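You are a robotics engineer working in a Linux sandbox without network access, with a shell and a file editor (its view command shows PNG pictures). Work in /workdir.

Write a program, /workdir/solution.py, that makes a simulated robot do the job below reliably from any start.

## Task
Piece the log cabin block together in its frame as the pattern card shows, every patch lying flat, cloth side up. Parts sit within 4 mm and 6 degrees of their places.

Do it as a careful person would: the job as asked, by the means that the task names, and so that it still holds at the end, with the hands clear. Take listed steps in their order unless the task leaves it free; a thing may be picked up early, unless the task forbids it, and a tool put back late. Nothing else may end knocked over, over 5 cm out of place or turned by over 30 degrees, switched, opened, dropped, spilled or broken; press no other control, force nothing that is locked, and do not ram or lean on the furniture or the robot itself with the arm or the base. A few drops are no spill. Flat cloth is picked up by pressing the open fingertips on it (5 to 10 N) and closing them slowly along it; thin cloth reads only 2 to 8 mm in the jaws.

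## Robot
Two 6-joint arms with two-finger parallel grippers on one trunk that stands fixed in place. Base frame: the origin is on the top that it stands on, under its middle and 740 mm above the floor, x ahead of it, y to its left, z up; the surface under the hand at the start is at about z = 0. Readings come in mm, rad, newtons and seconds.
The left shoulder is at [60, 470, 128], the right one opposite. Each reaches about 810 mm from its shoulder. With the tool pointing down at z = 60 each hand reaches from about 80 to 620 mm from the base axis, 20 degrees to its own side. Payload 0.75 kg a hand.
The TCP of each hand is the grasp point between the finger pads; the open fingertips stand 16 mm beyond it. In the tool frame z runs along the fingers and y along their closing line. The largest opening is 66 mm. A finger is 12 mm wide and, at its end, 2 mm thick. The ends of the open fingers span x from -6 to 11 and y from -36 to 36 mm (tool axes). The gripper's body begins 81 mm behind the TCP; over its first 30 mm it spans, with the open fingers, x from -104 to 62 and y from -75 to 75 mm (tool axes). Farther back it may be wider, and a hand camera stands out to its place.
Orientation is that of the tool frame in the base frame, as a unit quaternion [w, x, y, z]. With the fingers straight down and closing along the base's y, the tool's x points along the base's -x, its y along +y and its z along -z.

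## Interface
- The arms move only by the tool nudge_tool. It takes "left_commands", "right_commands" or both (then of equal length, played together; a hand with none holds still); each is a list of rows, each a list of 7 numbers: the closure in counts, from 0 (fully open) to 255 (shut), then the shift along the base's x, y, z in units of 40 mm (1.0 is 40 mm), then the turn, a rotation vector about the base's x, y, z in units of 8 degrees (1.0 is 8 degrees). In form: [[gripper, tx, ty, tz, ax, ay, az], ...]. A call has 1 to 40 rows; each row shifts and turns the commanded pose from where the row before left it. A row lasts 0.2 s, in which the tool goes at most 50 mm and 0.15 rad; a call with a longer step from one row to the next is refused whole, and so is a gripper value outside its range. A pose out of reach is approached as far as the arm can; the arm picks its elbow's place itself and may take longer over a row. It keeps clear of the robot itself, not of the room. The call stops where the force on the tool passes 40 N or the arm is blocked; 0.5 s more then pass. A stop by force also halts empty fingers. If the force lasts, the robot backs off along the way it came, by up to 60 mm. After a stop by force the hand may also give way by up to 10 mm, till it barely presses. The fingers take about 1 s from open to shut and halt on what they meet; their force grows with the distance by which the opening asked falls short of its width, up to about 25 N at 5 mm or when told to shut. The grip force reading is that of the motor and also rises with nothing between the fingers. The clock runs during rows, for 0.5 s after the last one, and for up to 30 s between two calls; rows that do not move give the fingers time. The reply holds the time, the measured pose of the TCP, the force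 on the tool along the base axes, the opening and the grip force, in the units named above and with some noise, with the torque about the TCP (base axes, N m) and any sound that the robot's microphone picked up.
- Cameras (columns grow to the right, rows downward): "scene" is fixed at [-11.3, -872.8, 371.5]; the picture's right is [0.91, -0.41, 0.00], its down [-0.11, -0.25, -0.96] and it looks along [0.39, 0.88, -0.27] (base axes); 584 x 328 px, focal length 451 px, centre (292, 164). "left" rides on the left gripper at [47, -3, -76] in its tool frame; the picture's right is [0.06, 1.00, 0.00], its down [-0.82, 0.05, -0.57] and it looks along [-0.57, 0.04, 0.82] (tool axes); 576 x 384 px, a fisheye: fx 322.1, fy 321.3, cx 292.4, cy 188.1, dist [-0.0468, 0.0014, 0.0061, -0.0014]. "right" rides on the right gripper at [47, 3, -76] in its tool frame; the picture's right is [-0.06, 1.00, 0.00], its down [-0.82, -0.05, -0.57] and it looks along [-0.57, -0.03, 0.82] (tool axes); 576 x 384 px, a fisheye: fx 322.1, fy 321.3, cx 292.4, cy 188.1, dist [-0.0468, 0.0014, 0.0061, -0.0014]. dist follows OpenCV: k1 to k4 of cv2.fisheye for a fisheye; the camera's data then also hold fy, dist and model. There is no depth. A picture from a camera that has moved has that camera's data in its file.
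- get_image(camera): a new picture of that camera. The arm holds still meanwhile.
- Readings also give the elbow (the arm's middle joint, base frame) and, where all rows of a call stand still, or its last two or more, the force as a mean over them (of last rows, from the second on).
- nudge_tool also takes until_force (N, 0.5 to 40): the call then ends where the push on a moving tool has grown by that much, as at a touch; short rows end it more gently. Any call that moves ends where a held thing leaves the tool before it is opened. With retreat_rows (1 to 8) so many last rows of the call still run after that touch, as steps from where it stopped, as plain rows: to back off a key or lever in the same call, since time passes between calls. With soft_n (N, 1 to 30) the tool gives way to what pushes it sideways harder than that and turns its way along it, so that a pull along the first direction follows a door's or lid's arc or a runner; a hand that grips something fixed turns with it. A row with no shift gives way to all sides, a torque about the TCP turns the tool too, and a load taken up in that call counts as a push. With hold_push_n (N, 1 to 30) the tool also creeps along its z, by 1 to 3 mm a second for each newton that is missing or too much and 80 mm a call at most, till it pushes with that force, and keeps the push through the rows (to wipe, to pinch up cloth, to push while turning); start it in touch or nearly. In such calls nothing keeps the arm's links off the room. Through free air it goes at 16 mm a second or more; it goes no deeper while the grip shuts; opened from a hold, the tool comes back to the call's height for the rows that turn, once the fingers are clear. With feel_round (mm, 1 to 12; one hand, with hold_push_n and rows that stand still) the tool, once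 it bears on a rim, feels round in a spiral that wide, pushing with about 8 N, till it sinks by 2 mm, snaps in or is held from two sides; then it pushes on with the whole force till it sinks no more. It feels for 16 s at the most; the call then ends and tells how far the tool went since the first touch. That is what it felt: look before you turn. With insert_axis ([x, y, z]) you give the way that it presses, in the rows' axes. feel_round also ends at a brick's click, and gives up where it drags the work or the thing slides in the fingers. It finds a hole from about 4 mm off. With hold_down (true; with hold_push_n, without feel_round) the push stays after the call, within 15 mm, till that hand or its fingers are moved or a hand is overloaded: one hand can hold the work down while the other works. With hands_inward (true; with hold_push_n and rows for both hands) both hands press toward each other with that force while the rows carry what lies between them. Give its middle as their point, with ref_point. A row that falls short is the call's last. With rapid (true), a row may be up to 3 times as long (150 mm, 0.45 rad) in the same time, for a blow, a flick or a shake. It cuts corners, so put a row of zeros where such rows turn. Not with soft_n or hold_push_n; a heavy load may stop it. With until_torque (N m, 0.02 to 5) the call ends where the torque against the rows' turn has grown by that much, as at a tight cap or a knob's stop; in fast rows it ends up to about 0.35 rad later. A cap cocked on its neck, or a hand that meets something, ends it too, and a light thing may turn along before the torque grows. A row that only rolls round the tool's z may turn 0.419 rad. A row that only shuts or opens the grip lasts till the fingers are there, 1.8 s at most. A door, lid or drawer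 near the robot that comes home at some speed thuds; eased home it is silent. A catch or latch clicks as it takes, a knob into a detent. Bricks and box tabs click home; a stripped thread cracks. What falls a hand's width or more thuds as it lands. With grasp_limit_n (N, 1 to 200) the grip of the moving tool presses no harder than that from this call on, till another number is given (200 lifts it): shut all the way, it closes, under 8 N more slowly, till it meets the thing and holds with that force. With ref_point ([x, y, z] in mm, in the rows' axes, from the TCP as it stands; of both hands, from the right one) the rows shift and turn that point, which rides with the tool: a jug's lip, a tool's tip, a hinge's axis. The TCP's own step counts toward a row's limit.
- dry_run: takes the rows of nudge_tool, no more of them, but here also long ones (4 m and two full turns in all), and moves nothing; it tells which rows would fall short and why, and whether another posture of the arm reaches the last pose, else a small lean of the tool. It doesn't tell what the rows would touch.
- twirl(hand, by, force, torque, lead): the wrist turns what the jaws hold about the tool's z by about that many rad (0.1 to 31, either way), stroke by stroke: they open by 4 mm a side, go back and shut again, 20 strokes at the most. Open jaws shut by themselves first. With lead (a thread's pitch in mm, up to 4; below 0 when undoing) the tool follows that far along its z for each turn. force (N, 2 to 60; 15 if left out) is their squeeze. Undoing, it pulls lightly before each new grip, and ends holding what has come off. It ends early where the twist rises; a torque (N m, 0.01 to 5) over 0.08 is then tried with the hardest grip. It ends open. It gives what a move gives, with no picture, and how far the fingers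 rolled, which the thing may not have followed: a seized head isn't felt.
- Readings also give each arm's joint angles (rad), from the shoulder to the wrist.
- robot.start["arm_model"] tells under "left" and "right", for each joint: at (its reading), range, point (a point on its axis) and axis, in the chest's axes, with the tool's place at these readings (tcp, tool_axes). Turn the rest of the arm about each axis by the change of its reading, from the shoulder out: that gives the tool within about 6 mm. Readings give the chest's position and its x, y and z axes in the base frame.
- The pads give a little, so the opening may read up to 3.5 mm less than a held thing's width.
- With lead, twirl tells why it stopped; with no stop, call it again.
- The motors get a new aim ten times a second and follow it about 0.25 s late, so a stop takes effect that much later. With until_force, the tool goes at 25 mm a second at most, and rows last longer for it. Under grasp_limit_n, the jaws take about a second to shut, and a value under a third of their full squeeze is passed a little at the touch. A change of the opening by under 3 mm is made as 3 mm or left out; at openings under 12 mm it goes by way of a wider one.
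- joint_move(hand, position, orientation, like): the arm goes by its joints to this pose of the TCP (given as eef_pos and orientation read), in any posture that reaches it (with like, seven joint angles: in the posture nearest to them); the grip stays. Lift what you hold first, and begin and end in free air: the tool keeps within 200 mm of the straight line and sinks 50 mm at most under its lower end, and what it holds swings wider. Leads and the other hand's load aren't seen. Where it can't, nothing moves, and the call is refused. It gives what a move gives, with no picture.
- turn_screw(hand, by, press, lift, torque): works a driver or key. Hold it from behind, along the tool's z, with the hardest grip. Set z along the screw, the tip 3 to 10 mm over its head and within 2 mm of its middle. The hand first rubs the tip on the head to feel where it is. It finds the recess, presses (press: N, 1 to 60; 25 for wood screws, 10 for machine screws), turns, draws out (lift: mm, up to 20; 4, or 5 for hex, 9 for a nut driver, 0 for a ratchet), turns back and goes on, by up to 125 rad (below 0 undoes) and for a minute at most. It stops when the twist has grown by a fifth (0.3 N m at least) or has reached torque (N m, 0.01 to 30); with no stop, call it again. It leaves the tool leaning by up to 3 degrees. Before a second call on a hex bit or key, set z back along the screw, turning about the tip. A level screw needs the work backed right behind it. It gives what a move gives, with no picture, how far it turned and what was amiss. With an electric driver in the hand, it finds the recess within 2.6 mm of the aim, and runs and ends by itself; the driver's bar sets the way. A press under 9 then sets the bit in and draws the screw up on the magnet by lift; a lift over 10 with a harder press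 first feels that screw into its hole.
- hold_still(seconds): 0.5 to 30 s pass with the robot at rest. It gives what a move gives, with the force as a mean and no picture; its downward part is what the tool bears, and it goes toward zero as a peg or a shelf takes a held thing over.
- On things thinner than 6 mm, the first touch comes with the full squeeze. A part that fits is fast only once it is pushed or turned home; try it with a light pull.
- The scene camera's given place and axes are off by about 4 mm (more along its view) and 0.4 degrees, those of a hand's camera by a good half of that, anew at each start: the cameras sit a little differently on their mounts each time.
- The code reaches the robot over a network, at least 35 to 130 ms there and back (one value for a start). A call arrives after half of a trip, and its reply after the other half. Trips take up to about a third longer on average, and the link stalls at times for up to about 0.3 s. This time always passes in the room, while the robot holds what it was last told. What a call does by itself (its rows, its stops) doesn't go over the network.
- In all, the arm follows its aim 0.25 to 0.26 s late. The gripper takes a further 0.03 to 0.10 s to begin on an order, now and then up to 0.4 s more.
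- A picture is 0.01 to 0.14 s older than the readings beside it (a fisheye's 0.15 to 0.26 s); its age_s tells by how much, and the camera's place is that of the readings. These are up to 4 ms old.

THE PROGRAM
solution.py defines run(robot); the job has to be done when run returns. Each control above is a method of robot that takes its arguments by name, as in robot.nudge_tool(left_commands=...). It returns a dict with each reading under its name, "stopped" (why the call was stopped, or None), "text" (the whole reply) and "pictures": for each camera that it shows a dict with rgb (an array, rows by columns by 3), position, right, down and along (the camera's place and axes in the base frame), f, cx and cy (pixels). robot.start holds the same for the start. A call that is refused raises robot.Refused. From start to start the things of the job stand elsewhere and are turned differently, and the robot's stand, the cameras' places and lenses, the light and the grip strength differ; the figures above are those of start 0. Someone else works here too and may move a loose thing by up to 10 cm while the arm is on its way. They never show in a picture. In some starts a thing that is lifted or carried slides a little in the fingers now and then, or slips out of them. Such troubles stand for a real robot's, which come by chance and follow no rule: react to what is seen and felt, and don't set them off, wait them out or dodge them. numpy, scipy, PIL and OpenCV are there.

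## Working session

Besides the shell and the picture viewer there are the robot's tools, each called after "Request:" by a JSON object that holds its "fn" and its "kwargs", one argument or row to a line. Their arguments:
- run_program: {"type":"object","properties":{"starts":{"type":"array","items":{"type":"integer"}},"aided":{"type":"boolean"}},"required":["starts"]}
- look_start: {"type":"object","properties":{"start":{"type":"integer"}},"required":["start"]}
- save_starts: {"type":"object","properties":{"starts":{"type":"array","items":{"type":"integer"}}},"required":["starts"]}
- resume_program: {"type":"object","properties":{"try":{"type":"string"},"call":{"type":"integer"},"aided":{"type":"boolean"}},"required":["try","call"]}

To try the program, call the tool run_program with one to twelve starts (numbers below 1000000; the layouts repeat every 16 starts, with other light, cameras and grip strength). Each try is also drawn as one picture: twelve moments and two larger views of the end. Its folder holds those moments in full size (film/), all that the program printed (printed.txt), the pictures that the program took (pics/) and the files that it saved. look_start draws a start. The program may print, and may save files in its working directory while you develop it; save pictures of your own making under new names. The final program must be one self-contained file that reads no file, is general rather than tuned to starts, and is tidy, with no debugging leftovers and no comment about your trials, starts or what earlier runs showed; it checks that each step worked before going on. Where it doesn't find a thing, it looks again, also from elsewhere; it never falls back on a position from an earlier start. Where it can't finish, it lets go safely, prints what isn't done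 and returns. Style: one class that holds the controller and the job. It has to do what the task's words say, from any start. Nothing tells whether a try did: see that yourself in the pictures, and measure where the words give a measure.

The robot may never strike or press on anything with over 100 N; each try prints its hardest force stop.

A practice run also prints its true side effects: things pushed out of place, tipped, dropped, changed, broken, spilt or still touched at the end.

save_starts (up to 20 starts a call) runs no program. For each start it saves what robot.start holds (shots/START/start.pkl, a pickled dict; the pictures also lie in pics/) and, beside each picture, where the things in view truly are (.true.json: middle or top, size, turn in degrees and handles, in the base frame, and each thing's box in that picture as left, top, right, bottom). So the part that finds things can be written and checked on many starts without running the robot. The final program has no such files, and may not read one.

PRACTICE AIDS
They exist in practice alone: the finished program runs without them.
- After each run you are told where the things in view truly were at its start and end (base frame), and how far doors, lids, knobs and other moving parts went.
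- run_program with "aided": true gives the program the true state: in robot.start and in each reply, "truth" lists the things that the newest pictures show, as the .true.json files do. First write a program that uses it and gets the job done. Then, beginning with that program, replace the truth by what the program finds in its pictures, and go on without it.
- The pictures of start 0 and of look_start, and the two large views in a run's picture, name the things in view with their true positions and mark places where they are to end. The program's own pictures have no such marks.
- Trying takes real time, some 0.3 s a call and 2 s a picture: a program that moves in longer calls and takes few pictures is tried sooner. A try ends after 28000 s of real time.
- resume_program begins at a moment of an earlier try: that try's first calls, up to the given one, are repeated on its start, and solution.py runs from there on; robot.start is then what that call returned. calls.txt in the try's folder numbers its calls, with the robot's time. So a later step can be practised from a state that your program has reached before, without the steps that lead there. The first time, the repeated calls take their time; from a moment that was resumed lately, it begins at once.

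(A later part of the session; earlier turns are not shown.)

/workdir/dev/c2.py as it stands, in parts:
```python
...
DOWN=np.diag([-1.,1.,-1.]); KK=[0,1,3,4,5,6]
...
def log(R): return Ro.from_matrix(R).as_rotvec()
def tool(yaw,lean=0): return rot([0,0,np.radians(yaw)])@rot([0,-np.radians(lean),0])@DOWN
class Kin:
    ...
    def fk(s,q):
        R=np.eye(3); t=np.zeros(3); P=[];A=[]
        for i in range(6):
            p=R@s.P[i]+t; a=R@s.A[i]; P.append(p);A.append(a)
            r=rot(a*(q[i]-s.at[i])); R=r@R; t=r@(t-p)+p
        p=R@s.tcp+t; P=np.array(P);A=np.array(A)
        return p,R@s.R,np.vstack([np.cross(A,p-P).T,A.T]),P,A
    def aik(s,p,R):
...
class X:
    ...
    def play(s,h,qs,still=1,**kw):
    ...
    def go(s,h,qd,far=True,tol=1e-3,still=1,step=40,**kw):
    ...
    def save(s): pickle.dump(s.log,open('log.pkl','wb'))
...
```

```bash
cd /workdir; ls runs; cut -c1-210 runs/*start0/printed.txt | tail -96 | head -50
```

```text
002_start1
003_start0
004_start0
004_start1
004_start5
004_start9
hy2 left t 72.6 cmd [340.  40.  64.] err [-2.9  3.3 -2.9] [ 0.57  0.46 -0.23] F [2.2, -3.1, 0.5] w 65.9 0.1 None []
hy2 left t 73.4 cmd [340.  40.  62.] err [-2.6  2.9 -1.4] [ 0.46  0.34 -0.11] F [1.5, -3.0, 0.4] w 65.9 0.0 None []
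hy2 left t 74.2 cmd [340.  40.  60.] err [-2.6  2.9  0. ] [ 0.46  0.34 -0.11] F [0.8, -2.5, 0.5] w 65.9 0.0 None []
hy2 left t 75.0 cmd [340.  40.  58.] err [-2.7  3.  -0.4] [ 0.34  0.34 -0.11] F [0.8, -2.9, 0.6] w 65.9 0.1 None []
hy2 left t 75.8 cmd [340.  40.  56.] err [-2.5  2.7  1.2] [ 0.23  0.34 -0.11] F [1.6, -2.6, 0.3] w 65.9 0.0 None []
hy2 left t 76.6 cmd [340.  40.  54.] err [-2.2  2.4  2.2] [ 0.    0.23 -0.11] F [1.2, -2.5, 2.2] w 65.9 0.1 None []
hy2 left t 77.4 cmd [340.  40.  52.] err [-1.9  2.   3.9] [-0.11  0.11 -0.11] F [0.7, -1.7, 0.0] w 65.9 0.1 None []
hy2 left t 78.2 cmd [340.  40.  54.] err [-1.9  2.   1.8] [-0.11  0.11 -0.11] F [1.5, -0.9, 0.6] w 65.9 0.1 None []
hy2 left t 79.0 cmd [340.  40.  56.] err [-1.9  2.1 -0.2] [-0.11  0.11 -0.11] F [1.2, -1.7, 0.0] w 65.9 0.1 None []
hy2 left t 79.8 cmd [340.  40.  58.] err [-2.7  3.1 -2.2] [ 0.23  0.34 -0.11] F [-0.6, -0.1, -0.9] w 65.9 0.1 None []
hy2 left t 80.7 cmd [340.  40.  60.] err [-2.8  3.7 -3.9] [ 0.34  0.34 -0.11] F [-0.3, 0.3, -1.1] w 65.9 0.1 None []
left hand would fall short: row 1 (row 1: the arm is stretched; short by 31.0 mm and 0.0 rad; no clear posture reaches the last pose from here; it does with the tool turned by [-0.524, 0.0, 0.0] rad about the b
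r far t 2.6 d [-466.2 -304.7  325.6   -0.1  -36.4 -813.4] e [ 1.8 -8.1  2.2 -0.2 -3.7  5.3] lag [  5.7  17.  -15.8  -0.6  17.    8.1] xyz [-1.   0.2  1.2]
l far t 6.2 d [ -795.  -1069.1  1089.8    -1.4   -36.1 -1136. ] e [ -7.1 -17.5   6.4   1.5  -4.   -5.9] lag [ -3.6  19.  -38.9   6.8  33.5  -9.5] xyz [-2.7  1.8  2. ]
l far t 17.2 d [  986.3   848.3  -682.1  -224.1  -551.5 -2444.8] e [  8.3  24.4 -10.3  -0.9  17.2  -0.2] lag [ -3.4  13.4 -35.2   6.9  50.7  -9.8] xyz [ -3.4  -2.6 -10.8]
l     t 18.4 d [ -8.3 -24.4  10.3   0.9 -17.2   0.2] e [  1.5  -0.    1.7 -11.1   3.3  -6.9] lag [  6.1  43.3 -47.4  -3.3  54.  -16.4] xyz [ 0.9  1.3 -0.4]
l     t 19.6 d [-1.5  0.  -1.7 11.1 -3.3  6.9] e [-0.7 -0.8 -0.3  0.7  0.7 -0.1] lag [  5.4  42.6 -35.5  -2.9  54.7 -17.9] xyz [0.2 0.3 0.5]
l     t 20.9 d [  0.2 -16.7  28.   -1.2 -10.7   2. ] e [-2.3  0.8 -1.6 -0.1 -0.9  2.9] lag [  3.3  44.1 -49.    6.8  53.8 -15. ] xyz [1.3 0.1 0.3]
l     t 22.1 d [ 2.3 -0.8  1.6  0.1  0.9 -2.9] e [ 2.5 -0.2 -0.9 -6.8 -1.9  1.8] lag [ -0.9  43.1 -49.9   0.1  52.8  -8. ] xyz [ 0.1 -0.6  0.9]
l     t 23.8 d [ -2.5  -2.7  45.7   3.5 -38.8   8.1] e [-1.7 -3.3  3.8  3.4 -1.2 -0.9] lag [  3.7  40.9 -46.2   0.6  52.7 -16. ] xyz [-0.1  0.8  0.3]
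l far t 25.7 d [ -64.5  -64.7  338.3   -6.5 -233.3   47.3] e [ -1.  -15.3  15.9  -0.6  -2.5  -5.3] lag [  2.7  25.6 -30.3   6.2  50.2 -21.3] xyz [-1.3  3.6  2.3]
l far t 28.6 d [-156.6  473.7 -646.9  278.8  576.4  288.4] e [-0.5 10.4 -4.9 -1.5  1.2 11.4] lag [  2.2   8.5 -24.5  -1.5  39.4  -9.8] xyz [ 0.7  0.1 -4.3]
l far t 30.9 d [ 341.5 -140.1 -156.8 -546.2  139.3  437.7] e [ -3.7  27.5 -54.7   3.   18.1 -31.3] lag [ -6.2  63.5 -79.2   7.7  57.5 -41.2] xyz [ 2.5 -3.9  1.2]
l far t 33.0 d [-108.2 -122.   382.7   44.1 -271.3   31.5] e [  5.  -22.7  45.9   6.6 -21.1  14.2] lag [  3.4  40.8 -44.    8.1  48.3 -26.9] xyz [-5.6  2.8 -2.9]
l far t 35.9 d [-398.3  179.  -193.4  666.7  159.1  164.3] e [ -2.5  -7.2   9.3 -10.5   0.3  22.7] lag [  1.    6.1 -24.   -2.4  36.7  -4.2] xyz [1.1 3.6 0.7]
l     t 37.1 d [  2.5   7.2  -9.3  10.5  -0.3 -22.7] e [ -1.9   9.  -13.9   1.9  11.4   1.8] lag [ -5.5  15.1 -37.9  -0.5  47.8   5.6] xyz [ 0.8  0.2 -0.6]
l     t 38.3 d [  1.9  -9.   13.9  -1.9 -11.4  -1.8] e [-0.5  9.8 -1.4  0.8 -2.4 -4.2] lag [ -7.   43.4 -39.3   4.7  46.3   1.4] xyz [ 0.5 -0.4 -4.9]
l     t 39.6 d [ 0.9 -3.9 -9.3 -0.8  7.   5.7] e [-0.9 -5.2  8.4  1.8  6.6 -1.9] lag [ -7.   39.2 -29.5   5.7  43.3  -6.1] xyz [-2.   2.1  0.4]
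l     t 40.8 d [ 0.9  5.2 -8.4 -1.8 -6.6  1.9] e [ 0.7 -5.   2.4 -1.  -1.5  0.3] lag [ -5.4  10.1 -27.1   4.7  44.8  -5.8] xyz [-0.2 -0.   1.9]
l     t 42.5 d [ -0.7   6.7  34.6   1.1 -36.2  -8.8] e [ 0.5 -4.8 13.5  0.6 -4.3 -2.4] lag [ -5.6   4.3 -25.8   0.1  40.5  -1. ] xyz [-1.6  1.  -1.4]
l far t 44.6 d [ 259.2  166.7 -227.4 -419.5   58.1  189.4] e [  2.5   3.3   2.9   5.7  -1.5 -11.4] lag [ -4.5   7.6 -22.9  10.4  39.  -17.2] xyz [-2.3 -1.  -2.9]
l far t 46.9 d [-326.2 -448.6  500.6  394.2 -111.3   72.5] e [ -2.6  -8.  -11.8  -5.6   3.5   8.7] lag [  0.8  34.4 -34.7   0.2  42.5  -8.5] xyz [2.7 0.8 7.3]
l far t 49.4 d [ 382.4  441.6 -423.8 -536.6  100.5   27.6] e [  1.    4.4  15.8   7.2  -9.2 -10.3] lag [ -6.2   4.  -18.9  12.   33.3 -18.8] xyz [-2.4  0.6 -7.6]
l far t 52.3 d [-285.4 -602.7  618.9  418.2 -165.   498. ] e [ -1.4  -8.5 -15.2  -7.    8.8   7.6] lag [  0.4  30.4 -34.1   0.4  42.1 -11.2] xyz [2.3 0.5 8.4]
l far t 54.2 d [  61.7  200.6 -185.9   55.8  -59.3   69.3] e [-0.6  5.1 20.3  3.6 -7.1  2.8] lag [ -8.2   0.7 -13.8   4.1  35.   -8.4] xyz [-2.2  2.1 -8.9]
l     t 55.4 d [  0.6  -5.1 -20.3  -3.6   7.1  -2.8] e [ 0.6 -8.3  0.5 -1.8 -5.5  0.6] lag [ -7.1  27.2 -13.2   6.8  29.5  -2.9] xyz [ 0.6 -0.5  4.2]
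l     t 56.6 d [-0.6  8.3 -0.5  1.8  5.5 -0.6] e [ 1.  -1.7 -0.1  3.3  0.4 -6.4] lag [ -6.6  -1.  -13.9   7.4  29.9 -10. ] xyz [-0.9 -0.7  1. ]
l     t 57.9 d [-4.3 -3.1  7.9 -2.8 -2.9  2.7] e [-0.3  3.3 -9.7  0.9  4.6 -0.8] lag [ -0.5  30.5 -23.6   8.3  39.6 -10.8] xyz [ 0.8 -1.   1.4]
l     t 59.1 d [ 0.3 -3.3  9.7 -0.9 -4.6  0.8] e [-2.  -1.2 -3.6  1.1  0.6 -0.7] lag [ -2.2  30.3 -28.2   8.5  41.3 -10.7] xyz [ 1.1 -0.   1.8]
l     t 60.9 d [  2.    5.8  36.3   0.  -37.6  -4.5] e [ 1.   0.4  5.  -2.3 -3.8  0.5] lag [ -7.2  -0.6 -23.2   6.3  37.4  -2.4] xyz [-0.3  0.3 -1.8]
l far t 62.8 d [ 101.9  249.3 -299.1 -218.4  283.7  146.8] e [  0.2  -6.7  15.6   0.3 -14.8  -5.1] lag [ -7.   -7.4   2.4   8.8  15.1 -15.9] xyz [-0.3  0.2 -1.2]
l far t 65.2 d [   4.9 -114.7 -107.7   87.1  106.6  484.3] e [  2.5  14.9 -31.9  -2.7  18.8   4.3] lag [ -4.5  38.5 -29.6   3.9  33.9 -11.6] xyz [ 0.6 -2.1  1.8]
l far t 67.7 d [  60.3  -73.5  519.1   -7.9 -444.6  711.7] e [ -1.7 -19.2  28.4  -1.2 -12.4  -6.8] lag [ -6.2  19.3 -11.2   4.9  29.1 -18.4] xyz [-1.4  4.5  1.2]
l far t 69.3 d [  92.1   67.3 -172.5  -15.6   86.3   86.5] e [ 2.1 -0.6 10.6 -1.2 -9.7  6.6] lag [ -4.1 -12.3   9.5   3.7  11.8 -11.8] xyz [-1.1  0.3 -2.8]
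l far t 71.2 d [  25.1  -27.5   78.7 -123.8 -143.2  256.3] e [ 0.1 -2.3 -2.4  1.3  3.6 -3.5] lag [ -4.   16.4  -2.9   5.   23.  -15.3] xyz [-0.2 -0.1  1.8]
l     t 72.4 d [-0.1  2.3  2.4 -1.3 -3.6  3.5] e [ 0.   0.1  3.6 -0.8 -4.9  1.3] lag [ -4.  -14.5   0.7   4.2  18.1 -13.9] xyz [ 0.1  0.  -1. ]
l     t 73.8 d [-0.  -0.1 -3.6  0.8  4.9 -1.3] e [-0.4  2.9  1.3  1.3 -1.5 -5.3] lag [ -4.5 -11.6   8.4   6.3  13.9 -12.2] xyz [-0.1  0.2 -1.9]
l     t 75.1 d [ -0.5   5.3 -15.4  -0.8   7.2   3.4] e [ 2.9  0.2  4.6 -2.9 -2.5  0.7] lag [ -2.1 -14.3  13.    2.6  11.5 -13.2] xyz [-1.2  0.2 -1.4]
l     t 76.3 d [-2.9 -0.2 -4.6  2.9  2.5 -0.7] e [ 2.9  2.4 -4.5 -5.   2.8  5.5] lag [  5.5 -12.2   8.4  -2.4  14.3  -8.5] xyz [-0.3 -0.8  0.3]
l     t 78.0 d [ -2.9   9.3  25.7   2.9 -35.4  -0.2] e [-1.9  6.4 -9.4  3.8 11.   0. ] lag [ 4.6 -7.9 -8.7  0.4 29.2 -8.6] xyz [ 0.4  0.2 -0.8]
```

```bash
cd /workdir/dev; cat > t3.py <<'E'
exec(open('c2.py').read())
from scipy.optimize import least_squares
import sys
for s in (0,1,5,9):
  L=pickle.load(open(f'../runs/004_start{s}/log.pkl','rb'))
  for h in('left','right'):
    K=Kin(L[0][2],h); M=[(a['qc'],a['q']) for k,a,r in L if k=='move' and a['h']==h]
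    QC=np.array([m[0] for m in M]); Q=np.array([m[1] for m in M]); d=np.diff(np.vstack([K.at,Q]),axis=0); use=np.abs(d)>3e-3; sg=np.sign(d)
    Js=[K.fk(q)[2] for q in Q]; Rs=[K.fk(q)[1] for q in Q]
    def f(v):
        out=[]
        for i in range(len(Q)):
            dq=np.linalg.solve(Js[i],np.r_[v[:3],Rs[i]@v[3:6]*1e-3])*1e3
            out.append(((Q[i]-QC[i])*1e3-dq+sg[i]*v[6:12]-v[12:18]))
        return np.array(out)
    r=least_squares(lambda v:np.r_[f(v)[use],v[12:]*0.3],np.zeros(18),loss='soft_l1',f_scale=2); e=f(r.x)
    print(s,h,'dp',r.x[:3],'dr',r.x[3:6],'h',r.x[6:12],'c',r.x[12:],'rms',np.sqrt((e**2*use).sum(0)/use.sum(0)),'start',L[0][2][h+'_eef_pos'],log(DOWN.T@K.R)*1e3)
    if s==0 and h=='left':
        for i in range(len(Q)):
            a,A=K.fk(Q[i])[:2]; b,B=K.fk(QC[i])[:2]
            print('   ',Q[i].round(2).tolist(),np.where(use[i],sg[i],0).astype(int),e[i],'cart',a-b,log(B.T@A)*1e3)
E
python3 t3.py
```

```text
0 left dp [-0.4  0.2 11.2] dr [ 5.2 -5.2  8. ] h [ 3.5 14.4  7.   2.7  4.2  2.4] c [-0.9 19.4  9.1 -0.2 -0.6  0. ] rms [1.1 5.4 4.2 3.2 3.6 2.7] start [349.3, 43.2, 209.0] [-13.    9.4   8.2]
    [0.17, -0.44, 1.75, 0.0, 1.81, -0.18] [-1 -1  1  0 -1 -1] [ -0.4 -20.1   1.5   3.4  -3.1   0.4] cart [ 1.3 -0.8  7.1] [ 8.7 12.4  7.4]
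    [1.17, 0.44, 1.06, -0.22, 1.28, -2.62] [ 1  1 -1 -1 -1 -1] [-0.6  0.2  0.6  4.1 -3.   3.6] cart [0.1 3.  1.7] [ 11.9 -28.1  -0.1]
    [1.16, 0.41, 1.07, -0.23, 1.27, -2.63] [-1 -1  1 -1 -1 -1] [ 1.7  0.8  3.1 -6.3  0.1 -2.5] cart [ -0.9  -2.7 -10. ] [ 25.2 -41.6  22. ]
    [1.16, 0.41, 1.07, -0.22, 1.26, -2.62] [0 0 0 1 0 1] [ 1.  -0.1  1.3 -0.4  0.6  0.3] cart [ -1.5  -0.7 -14.3] [ 30.7 -52.1  25.1]
    [1.16, 0.4, 1.09, -0.22, 1.25, -2.62] [ 0 -1  1  0 -1  1] [-1.1  2.2  0.6  3.8  0.3  3.1] cart [ -1.   -3.2 -10.1] [ 18.3 -45.3  14.6]
    [1.16, 0.39, 1.09, -0.23, 1.25, -2.62] [ 1  0  0 -1  0  0] [ 1.8  1.1 -0.3 -3.  -0.7  5.7] cart [ 2.2 -1.8 -8.8] [ 24.1 -39.6   5.7]
    [1.16, 0.39, 1.14, -0.22, 1.21, -2.61] [-1 -1  1  1 -1  1] [-0.7  1.2 -0.3  2.6  0.5  1.9] cart [-0.3 -2.3 -8.9] [ 22.7 -40.8  18. ]
    [1.09, 0.31, 1.5, -0.23, 0.97, -2.57] [-1 -1  1 -1 -1  1] [-1.8 -2.3 -1.6  0.6  3.2 -3.9] cart [-1.4  0.5 -5.8] [ 20.4 -40.4  19.2]
    [0.93, 0.79, 0.85, 0.05, 1.55, -2.27] [-1  1 -1  1  1  1] [-0.7  1.7 -0.3  0.7 -1.5 -1.5] cart [-2.4  1.8  2.8] [ 19.2 -13.8  12.8]
    [1.27, 0.68, 0.63, -0.5, 1.71, -1.86] [ 1 -1 -1 -1  1  1] [-1.1  0.  -1.5  5.9 -0.3  0.1] cart [  2.1  -2.2 -12.1] [ 42.9 -19.7  29.1]
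    [1.17, 0.54, 1.06, -0.45, 1.42, -1.82] [-1 -1  1  1 -1  1] [ 1.3  4.3 -2.8  4.4  1.9  2.2] cart [-2.  -1.7 -9. ] [ 40.9 -18.   27.1]
    [0.77, 0.71, 0.88, 0.21, 1.58, -1.63] [-1  1 -1  1  1  1] [-0.3 -1.6  1.2 -4.3 -2.  -0.6] cart [-1.9  1.7  3.8] [19.5  1.3  8.9]
    [0.77, 0.72, 0.86, 0.22, 1.59, -1.65] [ 0  1 -1  1  1 -1] [  0.2   6.9 -11.7  -2.4   8.6   3.8] cart [0.8 3.5 3.2] [24.3 -1.6 -6. ]
    [0.77, 0.72, 0.87, 0.22, 1.57, -1.65] [ 0  0  1  0 -1 -1] [-1.3 36.  -0.5 -2.5 -0.8 -0.2] cart [  0.9   3.1 -11.4] [48.2 -8.7 -9.3]
    [0.77, 0.72, 0.87, 0.22, 1.59, -1.65] [ 0 -1  0  0  1  1] [-1.2  2.3 -3.7  3.8  4.3 -3.1] cart [ -0.1   3.8 -12. ] [50.6 -9.6 -2.9]
    [0.77, 0.72, 0.86, 0.22, 1.58, -1.65] [ 0  0 -1  0 -1  0] [ 0.4  1.7 -0.6 -2.6 -3.  -2.8] cart [-1.1  3.8  2.9] [26.6 -6.7  4.1]
    [0.77, 0.72, 0.91, 0.22, 1.54, -1.66] [ 0  0  1  0 -1 -1] [-6.9 -1.1  9.5 -1.4 -5.1 -2.1] cart [0.3 3.8 5.4] [18.3 -2.1  0.2]
    [1.03, 0.89, 0.68, -0.19, 1.59, -1.48] [ 1  1 -1 -1  1  1] [ 1.3 -1.4  6.5  2.5 -1.3  2.3] cart [-1.5  3.6  2.2] [25.8 -8.   9.8]
    [0.7, 0.43, 1.17, 0.2, 1.49, -1.4] [-1 -1  1  1 -1  1] [ 0.3  0.4  0.2 -2.4 -1.8 -2.7] cart [-0.3 -0.6 -6.5] [41.8  7.1  9.3]
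    [1.09, 0.88, 0.76, -0.33, 1.58, -1.38] [ 1  1 -1 -1  1  1] [-0.3  0.9 -0.1  3.7 -0.3  4.9] cart [-0.5  3.6  2.8] [23.4 -7.9  8. ]
    [0.8, 0.27, 1.37, 0.08, 1.42, -0.88] [-1 -1  1  1 -1  1] [ 0.6  0.  -4.3 -3.9  2.2  0.3] cart [ 0.3 -0.8 -3.7] [29.8 24.3 11.8]
    [0.86, 0.47, 1.2, 0.14, 1.36, -0.81] [ 1  1 -1  1 -1  1] [-1.3  1.6 -2.7  0.2 -1.9  1.4] cart [0.1 4.8 3.4] [17.4 12.1  1.1]
    [0.86, 0.46, 1.18, 0.13, 1.36, -0.81] [ 0 -1 -1 -1  0  0] [-0.1 -2.2  0.1 -2.5  0.2  2.2] cart [  0.4   2.9 -10.4] [34.2 25.7 -7.3]
    [0.86, 0.46, 1.18, 0.14, 1.36, -0.82] [ 0  1  0  1  1 -1] [ 0.3 -1.3 -1.   3.4  0.7 -5.1] cart [-0.3  3.2  4.4] [14.9  4.9  3.8]
    [0.86, 0.46, 1.18, 0.14, 1.36, -0.81] [-1  0  0  0  0  0] [ -0.6  30.2 -10.6  -1.1  10.4  -1. ] cart [-2.4  0.4 -8.9] [38.9 26.4  7.6]
    [0.86, 0.46, 1.19, 0.14, 1.36, -0.81] [ 0 -1  1  0 -1  0] [-2.3  1.2 -1.3  4.6  3.6 -0.9] cart [-1.3  0.3 -7.3] [36.6 24.1  6.3]
    [0.86, 0.47, 1.23, 0.13, 1.32, -0.82] [ 1  1  1  0 -1 -1] [-0.2  1.   0.9 -3.   0.7  3.1] cart [0.6 2.7 7. ] [13.4  4.5 -3.3]
    [0.96, 0.71, 0.94, -0.08, 1.59, -0.68] [ 1  1 -1 -1  1  1] [ -0.3  -5.4  11.5  -0.7 -11.2  -0.8] cart [-0.4  3.9  3.3] [14.1  2.6  8.6]
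    [0.97, 0.61, 0.8, 0.0, 1.71, -0.19] [ 1 -1 -1  1  1  1] [ 1.8  1.4 -2.4  0.6  2.8 -0.3] cart [  1.4   0.7 -11.3] [11.3 41.5  7.6]
    [1.03, 0.52, 1.35, -0.01, 1.26, 0.52] [ 1 -1  1 -1 -1  1] [-1.5  3.2 -4.4  0.2  6.  -6.9] cart [-0.   4.2 -6.4] [-15.   34.5  10.8]
    [1.12, 0.58, 1.19, -0.03, 1.33, 0.61] [ 1  1 -1 -1  1  1] [ 0.2 -1.8  4.4 -0.3 -2.7 -0.5] cart [-0.6  4.5  3.4] [-2.5  9.4  6.7]
    [1.15, 0.55, 1.27, -0.15, 1.19, 0.86] [ 1 -1  1 -1 -1  1] [-0.3 -1.   4.5  1.7  0.9 -1.7] cart [-0.5  4.8 -8.5] [-25.1  27.4  11.3]
    [1.15, 0.56, 1.27, -0.15, 1.19, 0.87] [ 0  0  1  0 -1  1] [-7.4 -2.8  7.7  0.9 -3.8 -0.4] cart [0.1 3.5 6.8] [-2.3  5.2  6.4]
    [1.15, 0.56, 1.27, -0.15, 1.19, 0.86] [ 0  0  0  0  1 -1] [-7.9  0.2  1.2  8.4  0.5 -3.5] cart [-0.6  4.8  3. ] [-5.4 11.2  5. ]
    [1.15, 0.56, 1.26, -0.15, 1.19, 0.87] [ 0  1 -1 -1  1  1] [ 1.6 -2.6  5.9 -0.7 -1.9  0.4] cart [-1.4  5.   3.1] [-6.7  8.3 10. ]
    [1.15, 0.57, 1.25, -0.15, 1.2, 0.87] [ 0  0 -1  0  1  1] [ 2.1 -0.7  1.6 -5.6  0.9  5.1] cart [-3.9  3.   3.5] [-8.6  5.  14.3]
    [1.15, 0.58, 1.27, -0.15, 1.17, 0.87] [-1  1  1  1 -1  0] [ 1.2  4.7 -3.4  2.5  8.  -0.1] cart [-3.1  1.5  6.2] [-9.3  7.7 10.8]
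    [1.08, 0.54, 1.01, 0.0, 1.59, 1.31] [-1 -1 -1  1  1  1] [-1.5 -1.6 -1.   5.  -0.8  0.5] cart [-1.6  0.2 -9.7] [-34.7   7.3  11.1]
    [0.94, 0.95, 0.6, 0.39, 1.7, 1.33] [-1  1 -1  1  1  1] [ 1.3  0.4 -0.7 -6.7  2.8  1.6] cart [-2.6  2.2  3.1] [-15.2  -9.3   3.5]
    [0.99, 0.92, 0.53, 0.17, 1.59, 2.06] [ 1 -1 -1 -1 -1  1] [ 1.1 -0.7 -2.1 -3.  -4.6  0.1] cart [ -0.1   3.4 -13. ] [-34.  -27.1  -0.9]
    [0.87, 0.44, 1.03, 0.25, 1.42, 2.4] [-1 -1  1  1 -1  1] [ 0.4 -1.   2.5 -1.3  1.9 -4.1] cart [-0.4 -1.4 -8.4] [-20.2 -39.7   9.2]
    [0.17, -0.43, 1.74, 0.02, 1.82, -0.18] [-1 -1  1 -1  1 -1] [ -0.8 -19.6  -1.7  -0.8   1.3   1.6] cart [ 2.6 -1.1  8. ] [8.9 5.4 5.8]
0 right dp [-0.9  0.7  4.4] dr [-1.4 -1.  -1. ] h [ 3.1 13.4  7.4  3.   2.9  2.4] c [ 0.6 17.9 10.  -1.1 -0.3  0. ] rms [1.4 5.6 4.8 3.1 3.7 2.8] start [308.7, -282.5, 312.5] [ 9.  11.2 -0.8]
1 left dp [-2.9 -1.3 11.7] dr [ 8.6 -6.2 12.4] h [ 2.7 14.6  6.7  2.   1.9  2.4] c [-6.5 21.4 10.8  0.6 -1.8  0. ] rms [1.7 5.6 5.6 2.8 4.8 3. ] start [288.1, -12.2, 209.5] [-13.3   6.    4.7]
1 right dp [1.8 0.1 2.7] dr [-0.5 -1.   0.7] h [ 2.6 12.6  8.   2.3  2.1  1.9] c [ 1.1 18.4  8.5  1.1 -0.7 -0. ] rms [1.9 4.7 4.3 2.2 4.2 3.7] start [264.9, -371.9, 236.6] [ 4.8 10.9  0.1]
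5 left dp [-0.3 -0.4  9.1] dr [ 5.6 -4.8  8.7] h [ 3.3 14.8  7.9  2.6  3.3  3.4] c [-1.8 19.7  8.2  1.  -0.3 -0. ] rms [1.2 7.  6.3 2.6 4.8 2.8] start [340.6, 89.8, 209.6] [-11.6   9.8   6.9]
5 right dp [0.7 0.3 4.5] dr [-2.2 -3.  -4.5] h [ 2.9 13.3  7.7  2.2  3.9  2. ] c [ 0.8 16.8  7.1 -0.2  3.6 -0. ] rms [1.5 5.5 3.8 2.7 3.7 2.6] start [304.0, -178.9, 265.0] [10.7  9.6 -4.5]
9 left dp [ 0.3 -0.3  9.9] dr [ 2.  -4.4  4.7] h [ 2.2 14.6  9.5  3.5  3.5  2.9] c [ 0.7 18.9 14.9 -0.5 -5.6 -0.1] rms [1.6 5.7 5.4 2.7 4.5 3.1] start [337.2, 102.8, 209.4] [-14.4  10.4   4.5]
9 right dp [-0.1  1.3  7.9] dr [-2.5 -3.3 -5. ] h [ 2.3 13.6  6.   2.3  3.   2.7] c [ 0.6 19.1 10.8 -0.4 -1.5 -0.1] rms [1.5 6.2 4.7 2.6 3.7 3.1] start [373.0, -186.4, 210.3] [ 9.7 11.3 -4.4]
```

```bash
cd /workdir; cat > dev/e3.py <<'E'
def run(robot):
    x=X(robot); rs=np.random.RandomState(1); h='left'; K=x.K[h]
    F=np.array([t['centre'] for t in robot.start['truth'] if t['name']=='block frame'][0])
    def show(tag,qd=None):
        q=x.q(h); print(tag,'t',x.last['t'],'lag',(q-x.qc[h])*1e3,*(('e',(q-qd)*1e3,'xyz',K.fk(q)[0]-K.fk(qd)[0]) if qd is not None else ()))
    try:
        x.go('right',x.K['right'].aik(np.array([280,-430,300.]),tool(20)))
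        q0=K.aik(np.array([340,30,80.]),tool(-90,5)); x.go(h,q0)
        for i in range(3): show('hold',q0); x.last=robot.hold_still(seconds=1)
        # single joint staircases
        c=x.qc[h].copy()
        for j,st in((0,2),(1,5),(2,4),(3,2),(4,3),(5,2)):
            for d in [1]*7+[-1]*11+[1]*4:
                q1=x.q(h); c=c.copy(); c[j]+=d*st*1e-3; x.play(h,[c],still=0); print('stair',j,d,'moved',(x.q(h)-q1)*1e3,'lag',(x.q(h)-c)*1e3)
        # jumps through the dead band
        for n in(1,4):
            for j,st in((0,10),(1,36),(2,22),(4,14)):
                for d in(1,-1,1,-1):
                    q1=x.q(h); c0=c; c=c.copy(); c[j]+=d*st*1e-3; x.play(h,[c0+(c-c0)*(k+1)/n for k in range(n)],still=0); print('jump',n,j,d,'moved',(x.q(h)-q1)*1e3,'lag',(x.q(h)-c)*1e3)
        # dither
        for name,amp in(('d1',[1.6,-1.4,1.2,-1.0,0.8,-0.6]),('d2',[1.6,1.6,-1.4,-1.4,1.2,1.2,-1.1,-1.1,1,1,-0.9,-0.9,0.8,0.8,-.7,-.7]),('d3',[3,-2.7,2.4,-2.1,1.8,-1.5,1.2,-0.9])):
            for i in range(6):
                c1=c+rs.uniform(-8,8,6)*1e-3; x.play(h,[c1+a*H for a in amp]+[c1],still=0); show(name)
    finally: x.save()
E
cat dev/c2.py dev/e3.py > solution.py
```

```text
(no output)
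```

Request:
{"fn": "run_program", "kwargs": {
  "starts": [0],
  "aided": true
}}

```text
start 0: the program ran to its end; ended at 207 s after 187 calls; force stops 0; side effects: none; picture: runs/005_start0/film.png
truly, at the start (base frame, mm): red patch square middle [516.0, -73.0, 9.0], turned -160.0 degrees; cream patch square middle [390.0, -148.0, 9.0], turned 84.0 degrees; yellow patch strip middle [220.0, 389.0, 9.0], turned 78.0 degrees; green patch strip middle [499.0, -381.0, 9.0], turned -113.0 degrees; teal patch strip middle [531.0, -273.0, 9.0], turned -98.0 degrees; pink patch strip middle [525.0, 365.0, 9.0], turned -39.0 degrees; white patch strip middle [439.0, -254.0, 9.0], turned 38.0 degrees; blue patch strip middle [372.0, 520.0, 9.0], turned -153.0 degrees; purple patch strip middle [531.0, 208.0, 9.0], turned 91.0 degrees; orange patch strip middle [256.0, -180.0, 9.0], turned -30.0 degrees; beige patch strip middle [363.0, 319.0, 9.0], turned -30.0 degrees; brown patch strip middle [269.0, -359.0, 9.0], turned 177.0 degrees; black patch strip middle [261.0, 176.0, 9.0], turned 2.0 degrees; block frame middle [360.0, 5.0, 9.0], turned -90.0 degrees; pattern card middle [676.0, 16.0, 133.0], turned -90.0 degrees
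truly, at the end (base frame, mm): red patch square middle [516.0, -73.0, 9.0], turned -160.0 degrees; cream patch square middle [390.0, -148.0, 9.0], turned 84.0 degrees; yellow patch strip middle [220.0, 389.0, 9.0], turned 78.0 degrees; green patch strip middle [499.0, -381.0, 9.0], turned -113.0 degrees; teal patch strip middle [531.0, -273.0, 9.0], turned -98.0 degrees; pink patch strip middle [525.0, 365.0, 9.0], turned -39.0 degrees; white patch strip middle [439.0, -254.0, 9.0], turned 38.0 degrees; blue patch strip middle [372.0, 520.0, 9.0], turned -153.0 degrees; purple patch strip middle [531.0, 208.0, 9.0], turned 91.0 degrees; orange patch strip middle [256.0, -180.0, 9.0], turned -30.0 degrees; beige patch strip middle [363.0, 319.0, 9.0], turned -30.0 degrees; brown patch strip middle [269.0, -359.0, 9.0], turned 177.0 degrees; black patch strip middle [261.0, 176.0, 9.0], turned 2.0 degrees; block frame middle [360.0, 5.0, 9.0], turned -90.0 degrees; pattern card middle [676.0, 16.0, 133.0], turned -90.0 degrees
]
jump 1 4 -1 moved [ 0.1 -1.4 -0.3 -3.6  0.2  0.2] lag [ -2.2  17.7 -10.1   6.   34.7 -14.6]
jump 4 0 1 moved [ 4.7  0.4 -2.   1.9 -5.2  1.9] lag [ -7.5  18.1 -12.1   7.9  29.4 -12.7]
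jump 4 0 -1 moved [-3.1 -0.6 -0.1 -0.2  0.1 -1.7] lag [ -0.6  17.5 -12.2   7.7  29.5 -14.4]
jump 4 0 1 moved [ 2.  -0.4 -0.1  0.2  0.2  2.8] lag [ -8.6  17.1 -12.3   7.9  29.7 -11.6]
jump 4 0 -1 moved [-0.3 -0.9  0.3 -0.   0.7 -0.9] lag [  1.1  16.2 -11.9   7.8  30.4 -12.5]
jump 4 1 1 moved [-2.8 13.6  2.6  0.2 -3.  -0.1] lag [ -1.7  -6.2  -9.3   8.   27.5 -12.6]
jump 4 1 -1 moved [-0.3 -5.3 -0.3  0.3  1.8 -1.7] lag [ -2.   24.5  -9.6   8.3  29.2 -14.2]
jump 4 1 1 moved [-0.   1.8  4.2 -2.3 -5.7  0. ] lag [ -2.1  -9.7  -5.5   6.   23.5 -14.2]
jump 4 1 -1 moved [-0.3 -0.5 -1.   0.1  6.2 -0. ] lag [ -2.3  25.9  -6.5   6.1  29.8 -14.2]
jump 4 2 1 moved [ 0.3 -4.8 18.3  0.1 -4.3 -0. ] lag [ -2.   21.1 -10.2   6.1  25.5 -14.2]
jump 4 2 -1 moved [ -0.1  -2.  -15.8   0.2   4.6   0.1] lag [ -2.2  19.1  -4.    6.3  30.  -14.2]
jump 4 2 1 moved [-0.1  0.3 15.1 -0.1 -6.8 -0.1] lag [ -2.3  19.4 -10.9   6.2  23.2 -14.3]
jump 4 2 -1 moved [ -0.3  -0.4 -15.4   1.9   5.8  -0. ] lag [ -2.7  19.   -4.3   8.1  29.  -14.3]
jump 4 4 1 moved [ 0.4 -1.4  0.3  0.   7.   0.1] lag [ -2.3  17.6  -4.    8.1  22.  -14.2]
jump 4 4 -1 moved [-0.5 -0.2 -5.8  1.6  0.2 -0.1] lag [ -2.7  17.3  -9.8   9.7  36.3 -14.4]
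jump 4 4 1 moved [0.2 0.1 0.3 0.1 0.1 0. ] lag [ -2.6  17.5  -9.4   9.7  22.4 -14.3]
jump 4 4 -1 moved [ 0.1 -1.2  0.5 -3.8  1.  -0.3] lag [ -2.4  16.3  -9.    5.9  37.4 -14.6]
d1 t 155.0 lag [ -2.   12.   -9.8   6.2  30.8 -10.3]
d1 t 157.0 lag [ -2.8  17.2  -9.3   5.5  30.5 -14.1]
d1 t 159.0 lag [ -3.2   8.5  -9.1   7.3  24.6 -12.3]
d1 t 161.1 lag [ -2.   18.  -10.7   5.8  26.7 -14.3]
d1 t 163.1 lag [ -4.9   8.4 -11.1   5.4  30.6 -10.7]
d1 t 165.2 lag [ -3.3  15.5  -7.    7.   25.4 -13.8]
d2 t 169.2 lag [ -3.5  10.6  -9.5   3.9  26.7 -11.6]
d2 t 173.3 lag [ -3.9  10.7 -15.2   2.   30.9 -11.2]
d2 t 177.3 lag [ -3.    9.7 -11.7   6.9  27.  -11. ]
d2 t 181.3 lag [ -2.8  11.2 -10.5   5.   25.7 -14.6]
d2 t 185.3 lag [ -2.8   9.8  -5.8   6.3  25.6 -13.3]
d2 t 189.3 lag [-1.9 10.2 -5.1  4.6 24.3 -8.8]
d3 t 192.3 lag [ -2.6   9.2  -5.8   2.9  22.8 -11.9]
d3 t 195.3 lag [ -3.6   7.2  -9.8   6.4  26.2 -10.2]
d3 t 198.4 lag [ -3.8   8.1  -6.9   7.5  24.2 -13.5]
d3 t 201.4 lag [-2.6  4.5 -7.4  4.8 26.6 -7.4]
d3 t 204.4 lag [-3.4  7.5 -9.9  8.  24.8 -9.9]
d3 t 207.4 lag [ -4.    6.3  -8.5   7.7  26.1 -11.5]
```

```bash
cd /workdir; python3 - <<'E'
import re
t=open('runs/005_start0/printed.txt').read().split('\n')
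import numpy as np
st={}
for l in t:
    if l.startswith('stair'):
        j=int(l.split()[1]); v=[np.array(m.split(),float) for m in re.findall(r'\[(.*?)\]',l)]
        st.setdefault(j,[]).append((v[0][j],v[1][j],np.abs(np.delete(v[0],j)).max()))
    else: print(l[:150])
for j,v in st.items():
    v=np.array(v); print(j,'moved',' '.join('%5.1f'%a for a in v[:,0])); print('  lag  ',' '.join('%5.1f'%a for a in v[:,1])); print('  other',' '.join('%5.1f'%a for a in v[:,2]))
E
```

```text
r far t 2.6 d [-466.2 -304.7  325.6   -0.1  -36.4 -813.4] e [ 1.8 -8.1  2.2 -0.2 -3.7  5.3] lag [  5.7  17.  -15.8  -0.6  17.    8.1] xyz [-1.   0.2  
l far t 6.4 d [   10.9   -69.7   563.     49.   -581.2 -1565. ] e [-1.9 -9.  21.   7.5  4.1 -6. ] lag [ -6.4  27.5 -24.2   4.8  41.6  -9.6] xyz [-3.7 
hold t 6.4 lag [ -6.4  27.5 -24.2   4.8  41.6  -9.6] e [-1.9 -9.  21.   7.5  4.1 -6. ] xyz [-3.7  4.7 -1.7]
hold t 8.0 lag [ -6.3  27.  -23.7   4.8  41.5  -9.6] e [-1.8 -9.6 21.6  7.5  3.9 -6. ] xyz [-3.8  4.8 -1.6]
hold t 9.6 lag [ -6.2  26.3 -23.4   4.9  41.6  -9.6] e [ -1.6 -10.2  21.8   7.6   4.   -6. ] xyz [-3.9  4.8 -1.3]
jump 1 0 1 moved [ 8.4  0.6 -0.7 -2.3  1.8  5. ] lag [ -5.2   6.5 -12.8   6.2  32.5 -11.3]
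jump 1 0 -1 moved [-6.4 -0.7  0.5  3.9 -0.1 -3. ] lag [ -1.6   5.8 -12.3  10.1  32.4 -14.4]
jump 1 0 1 moved [ 6.7  0.8 -0.5 -4.9 -1.6  2.1] lag [ -4.9   6.6 -12.8   5.1  30.8 -12.3]
jump 1 0 -1 moved [-7.1 -0.1 -0.   3.2 -0.  -2. ] lag [ -2.    6.5 -12.8   8.3  30.8 -14.4]
jump 1 1 1 moved [-0.4 24.9  0.5 -0.3 -0.1  0.1] lag [ -2.4  -4.6 -12.2   8.   30.7 -14.3]
jump 1 1 -1 moved [ 0.3 -5.7 -0.4  0.  -0.  -0.4] lag [ -2.1  25.7 -12.6   8.   30.7 -14.7]
jump 1 1 1 moved [ 0.1  0.9 10.  -1.5 -7.3  0.5] lag [ -2.   -9.4  -2.6   6.5  23.4 -14.2]
jump 1 1 -1 moved [-0.2 -1.4 -4.5 -1.8  7.1 -0.4] lag [ -2.1  25.1  -7.1   4.7  30.5 -14.6]
jump 1 2 1 moved [-0.1 -4.4 19.6 -0.1 -4.4 -0.1] lag [ -2.2  20.7  -9.5   4.6  26.1 -14.7]
jump 1 2 -1 moved [ -0.   -0.8 -19.6   3.6   4.5   0.5] lag [ -2.2  19.9  -7.2   8.2  30.6 -14.2]
jump 1 2 1 moved [ 0.2 -0.1 11.4 -0.2  1.5 -0. ] lag [ -2.   19.8 -17.7   8.   32.1 -14.3]
jump 1 2 -1 moved [ -0.3  -0.1 -13.3   0.2   0.6   0. ] lag [ -2.4  19.7  -9.1   8.2  32.7 -14.2]
jump 1 4 1 moved [ 0.3 -0.3 -0.3 -0.5  1.8 -0.4] lag [ -2.1  19.4  -9.3   7.7  20.5 -14.7]
jump 1 4 -1 moved [-0.5 -0.2 -0.4  2.3 -0.2 -1.8] lag [ -2.5  19.2  -9.8  10.   34.3 -16.5]
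jump 1 4 1 moved [ 0.2 -0.1 -0.  -0.5  0.1  1.7] lag [ -2.3  19.   -9.8   9.6  20.4 -14.8]
jump 1 4 -1 moved [ 0.1 -1.4 -0.3 -3.6  0.2  0.2] lag [ -2.2  17.7 -10.1   6.   34.7 -14.6]
jump 4 0 1 moved [ 4.7  0.4 -2.   1.9 -5.2  1.9] lag [ -7.5  18.1 -12.1   7.9  29.4 -12.7]
jump 4 0 -1 moved [-3.1 -0.6 -0.1 -0.2  0.1 -1.7] lag [ -0.6  17.5 -12.2   7.7  29.5 -14.4]
jump 4 0 1 moved [ 2.  -0.4 -0.1  0.2  0.2  2.8] lag [ -8.6  17.1 -12.3   7.9  29.7 -11.6]
jump 4 0 -1 moved [-0.3 -0.9  0.3 -0.   0.7 -0.9] lag [  1.1  16.2 -11.9   7.8  30.4 -12.5]
jump 4 1 1 moved [-2.8 13.6  2.6  0.2 -3.  -0.1] lag [ -1.7  -6.2  -9.3   8.   27.5 -12.6]
jump 4 1 -1 moved [-0.3 -5.3 -0.3  0.3  1.8 -1.7] lag [ -2.   24.5  -9.6   8.3  29.2 -14.2]
jump 4 1 1 moved [-0.   1.8  4.2 -2.3 -5.7  0. ] lag [ -2.1  -9.7  -5.5   6.   23.5 -14.2]
jump 4 1 -1 moved [-0.3 -0.5 -1.   0.1  6.2 -0. ] lag [ -2.3  25.9  -6.5   6.1  29.8 -14.2]
jump 4 2 1 moved [ 0.3 -4.8 18.3  0.1 -4.3 -0. ] lag [ -2.   21.1 -10.2   6.1  25.5 -14.2]
jump 4 2 -1 moved [ -0.1  -2.  -15.8   0.2   4.6   0.1] lag [ -2.2  19.1  -4.    6.3  30.  -14.2]
jump 4 2 1 moved [-0.1  0.3 15.1 -0.1 -6.8 -0.1] lag [ -2.3  19.4 -10.9   6.2  23.2 -14.3]
jump 4 2 -1 moved [ -0.3  -0.4 -15.4   1.9   5.8  -0. ] lag [ -2.7  19.   -4.3   8.1  29.  -14.3]
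jump 4 4 1 moved [ 0.4 -1.4  0.3  0.   7.   0.1] lag [ -2.3  17.6  -4.    8.1  22.  -14.2]
jump 4 4 -1 moved [-0.5 -0.2 -5.8  1.6  0.2 -0.1] lag [ -2.7  17.3  -9.8   9.7  36.3 -14.4]
jump 4 4 1 moved [0.2 0.1 0.3 0.1 0.1 0. ] lag [ -2.6  17.5  -9.4   9.7  22.4 -14.3]
jump 4 4 -1 moved [ 0.1 -1.2  0.5 -3.8  1.  -0.3] lag [ -2.4  16.3  -9.    5.9  37.4 -14.6]
d1 t 155.0 lag [ -2.   12.   -9.8   6.2  30.8 -10.3]
d1 t 157.0 lag [ -2.8  17.2  -9.3   5.5  30.5 -14.1]
d1 t 159.0 lag [ -3.2   8.5  -9.1   7.3  24.6 -12.3]
d1 t 161.1 lag [ -2.   18.  -10.7   5.8  26.7 -14.3]
d1 t 163.1 lag [ -4.9   8.4 -11.1   5.4  30.6 -10.7]
d1 t 165.2 lag [ -3.3  15.5  -7.    7.   25.4 -13.8]
d2 t 169.2 lag [ -3.5  10.6  -9.5   3.9  26.7 -11.6]
d2 t 173.3 lag [ -3.9  10.7 -15.2   2.   30.9 -11.2]
d2 t 177.3 lag [ -3.    9.7 -11.7   6.9  27.  -11. ]
d2 t 181.3 lag [ -2.8  11.2 -10.5   5.   25.7 -14.6]
d2 t 185.3 lag [ -2.8   9.8  -5.8   6.3  25.6 -13.3]
d2 t 189.3 lag [-1.9 10.2 -5.1  4.6 24.3 -8.8]
d3 t 192.3 lag [ -2.6   9.2  -5.8   2.9  22.8 -11.9]
d3 t 195.3 lag [ -3.6   7.2  -9.8   6.4  26.2 -10.2]
d3 t 198.4 lag [ -3.8   8.1  -6.9   7.5  24.2 -13.5]
d3 t 201.4 lag [-2.6  4.5 -7.4  4.8 26.6 -7.4]
d3 t 204.4 lag [-3.4  7.5 -9.9  8.  24.8 -9.9]
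d3 t 207.4 lag [ -4.    6.3  -8.5   7.7  26.1 -11.5]

0 moved   0.7   2.1   1.1   3.5   0.1   3.3   0.2   0.3   0.1   0.0   0.0  -0.0  -4.1  -1.7  -3.1   0.0  -2.4  -2.0  -0.2   0.1   0.1   2.2
  lag    -7.3  -7.3  -8.2  -6.7  -8.6  -7.2  -9.0  -6.7  -4.6  -2.6  -0.6   1.4  -0.7  -0.3  -1.5   0.5   0.1   0.1  -2.1  -4.0  -5.9  -5.7
  other   2.0   7.2   0.5   3.6   0.8   2.2   5.2   1.0   2.9   0.3   0.6   0.3   1.2   3.2   1.7   0.9  10.2   0.2   0.7   0.1   1.4   1.5
1 moved  -0.2   0.5  -0.3   0.3   2.0   5.3  -0.5   0.4   1.1   0.0  -0.0  -0.3  -0.6  -0.2  -0.9  -4.0  -4.3  -4.9  -0.6  -1.4  -0.3   0.2
  lag    10.6   6.1   0.7  -4.0  -7.0  -6.7 -12.2  -6.9  -0.8   4.3   9.2  13.9  18.4  23.1  27.2  28.2  28.9  29.0  23.3  16.9  11.6   6.8
  other   1.0   2.9   1.6   3.0   1.4   2.8   4.7   0.4   6.0   4.0   2.9   1.1   2.4   0.5   1.9   1.7   0.4   0.8   2.9   4.8   0.1   0.4
2 moved   0.1   0.1  10.4   0.4   8.3   1.5   0.3   1.9  -5.0  -1.3  -0.3 -11.0  -1.2  -5.9  -0.1 -10.4   0.2 -10.6   4.2   2.9  10.6   0.1
  lag   -11.9 -15.7  -9.3 -13.0  -8.7 -11.2 -14.9  -8.9  -9.9  -7.2  -3.5 -10.5  -7.6  -9.6  -5.7 -12.0  -7.8 -14.4 -14.2 -15.4  -8.7 -12.6
  other   1.6   0.1   2.6   0.5   1.9   1.7   1.5   0.3   6.8   0.3   0.2   2.0   0.2   0.2   0.4   2.1   1.8   0.4   5.3   0.4   4.5   0.3
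3 moved  -0.0   7.4   0.1  -0.0   0.1   0.1   0.0  -0.0   0.0  -0.0   0.0   1.4   0.0  -5.2   0.3  -5.1  -0.1  -0.0   0.0   0.0   0.0   2.9
  lag     3.9   9.2   7.3   5.3   3.3   1.4  -0.5   1.4   3.5   5.5   7.5  10.9  12.9   9.7  12.0   8.9  10.8  12.8  10.8   8.8   6.9   7.7
  other   0.1   0.5   1.2   0.1   1.7   0.2   0.1   0.1   0.1   0.1   0.0   0.5   0.0   3.0   1.7   0.3   0.2   0.1   0.0   0.0   1.1   0.2
4 moved   0.0   2.0   0.1  10.3   0.0   0.0   1.4   0.2   1.9   0.0  -5.5  -0.1  -4.9   0.0  -0.1  -2.1  -1.3  -3.7  -0.1  -2.1   0.5   0.0
  lag    24.1  23.1  20.2  27.5  24.5  21.5  20.0  23.1  28.0  31.1  28.6  31.4  29.6  32.6  35.5  36.4  38.1  37.4  34.3  29.3  26.8  23.9
  other   0.0   1.5   0.1   1.5   0.1   0.0   1.5   0.2   0.5   0.1   0.5   2.9   0.2   0.3   0.1   0.2   0.3   0.4   0.3   0.3   1.9   0.1
5 moved   0.0   0.0   0.8   9.0   0.0   0.0   0.0   0.0   0.0  -0.3   0.0   0.0  -8.8   0.0   0.0   0.0   0.0  -3.0   0.0   0.0  -1.6   0.0
  lag   -14.5 -16.5 -17.7 -10.7 -12.7 -14.7 -16.7 -14.7 -12.7 -10.9  -8.9  -6.9 -13.7 -11.7  -9.7  -7.7  -5.7  -6.7  -8.7 -10.7 -14.3 -16.3
  other   0.0   0.0   0.1   3.2   0.1   0.1   0.1   0.5   1.3   0.2   0.1   0.1   3.4   0.0   0.0   0.0   0.0   1.2   0.0   0.1   1.1   0.0
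```

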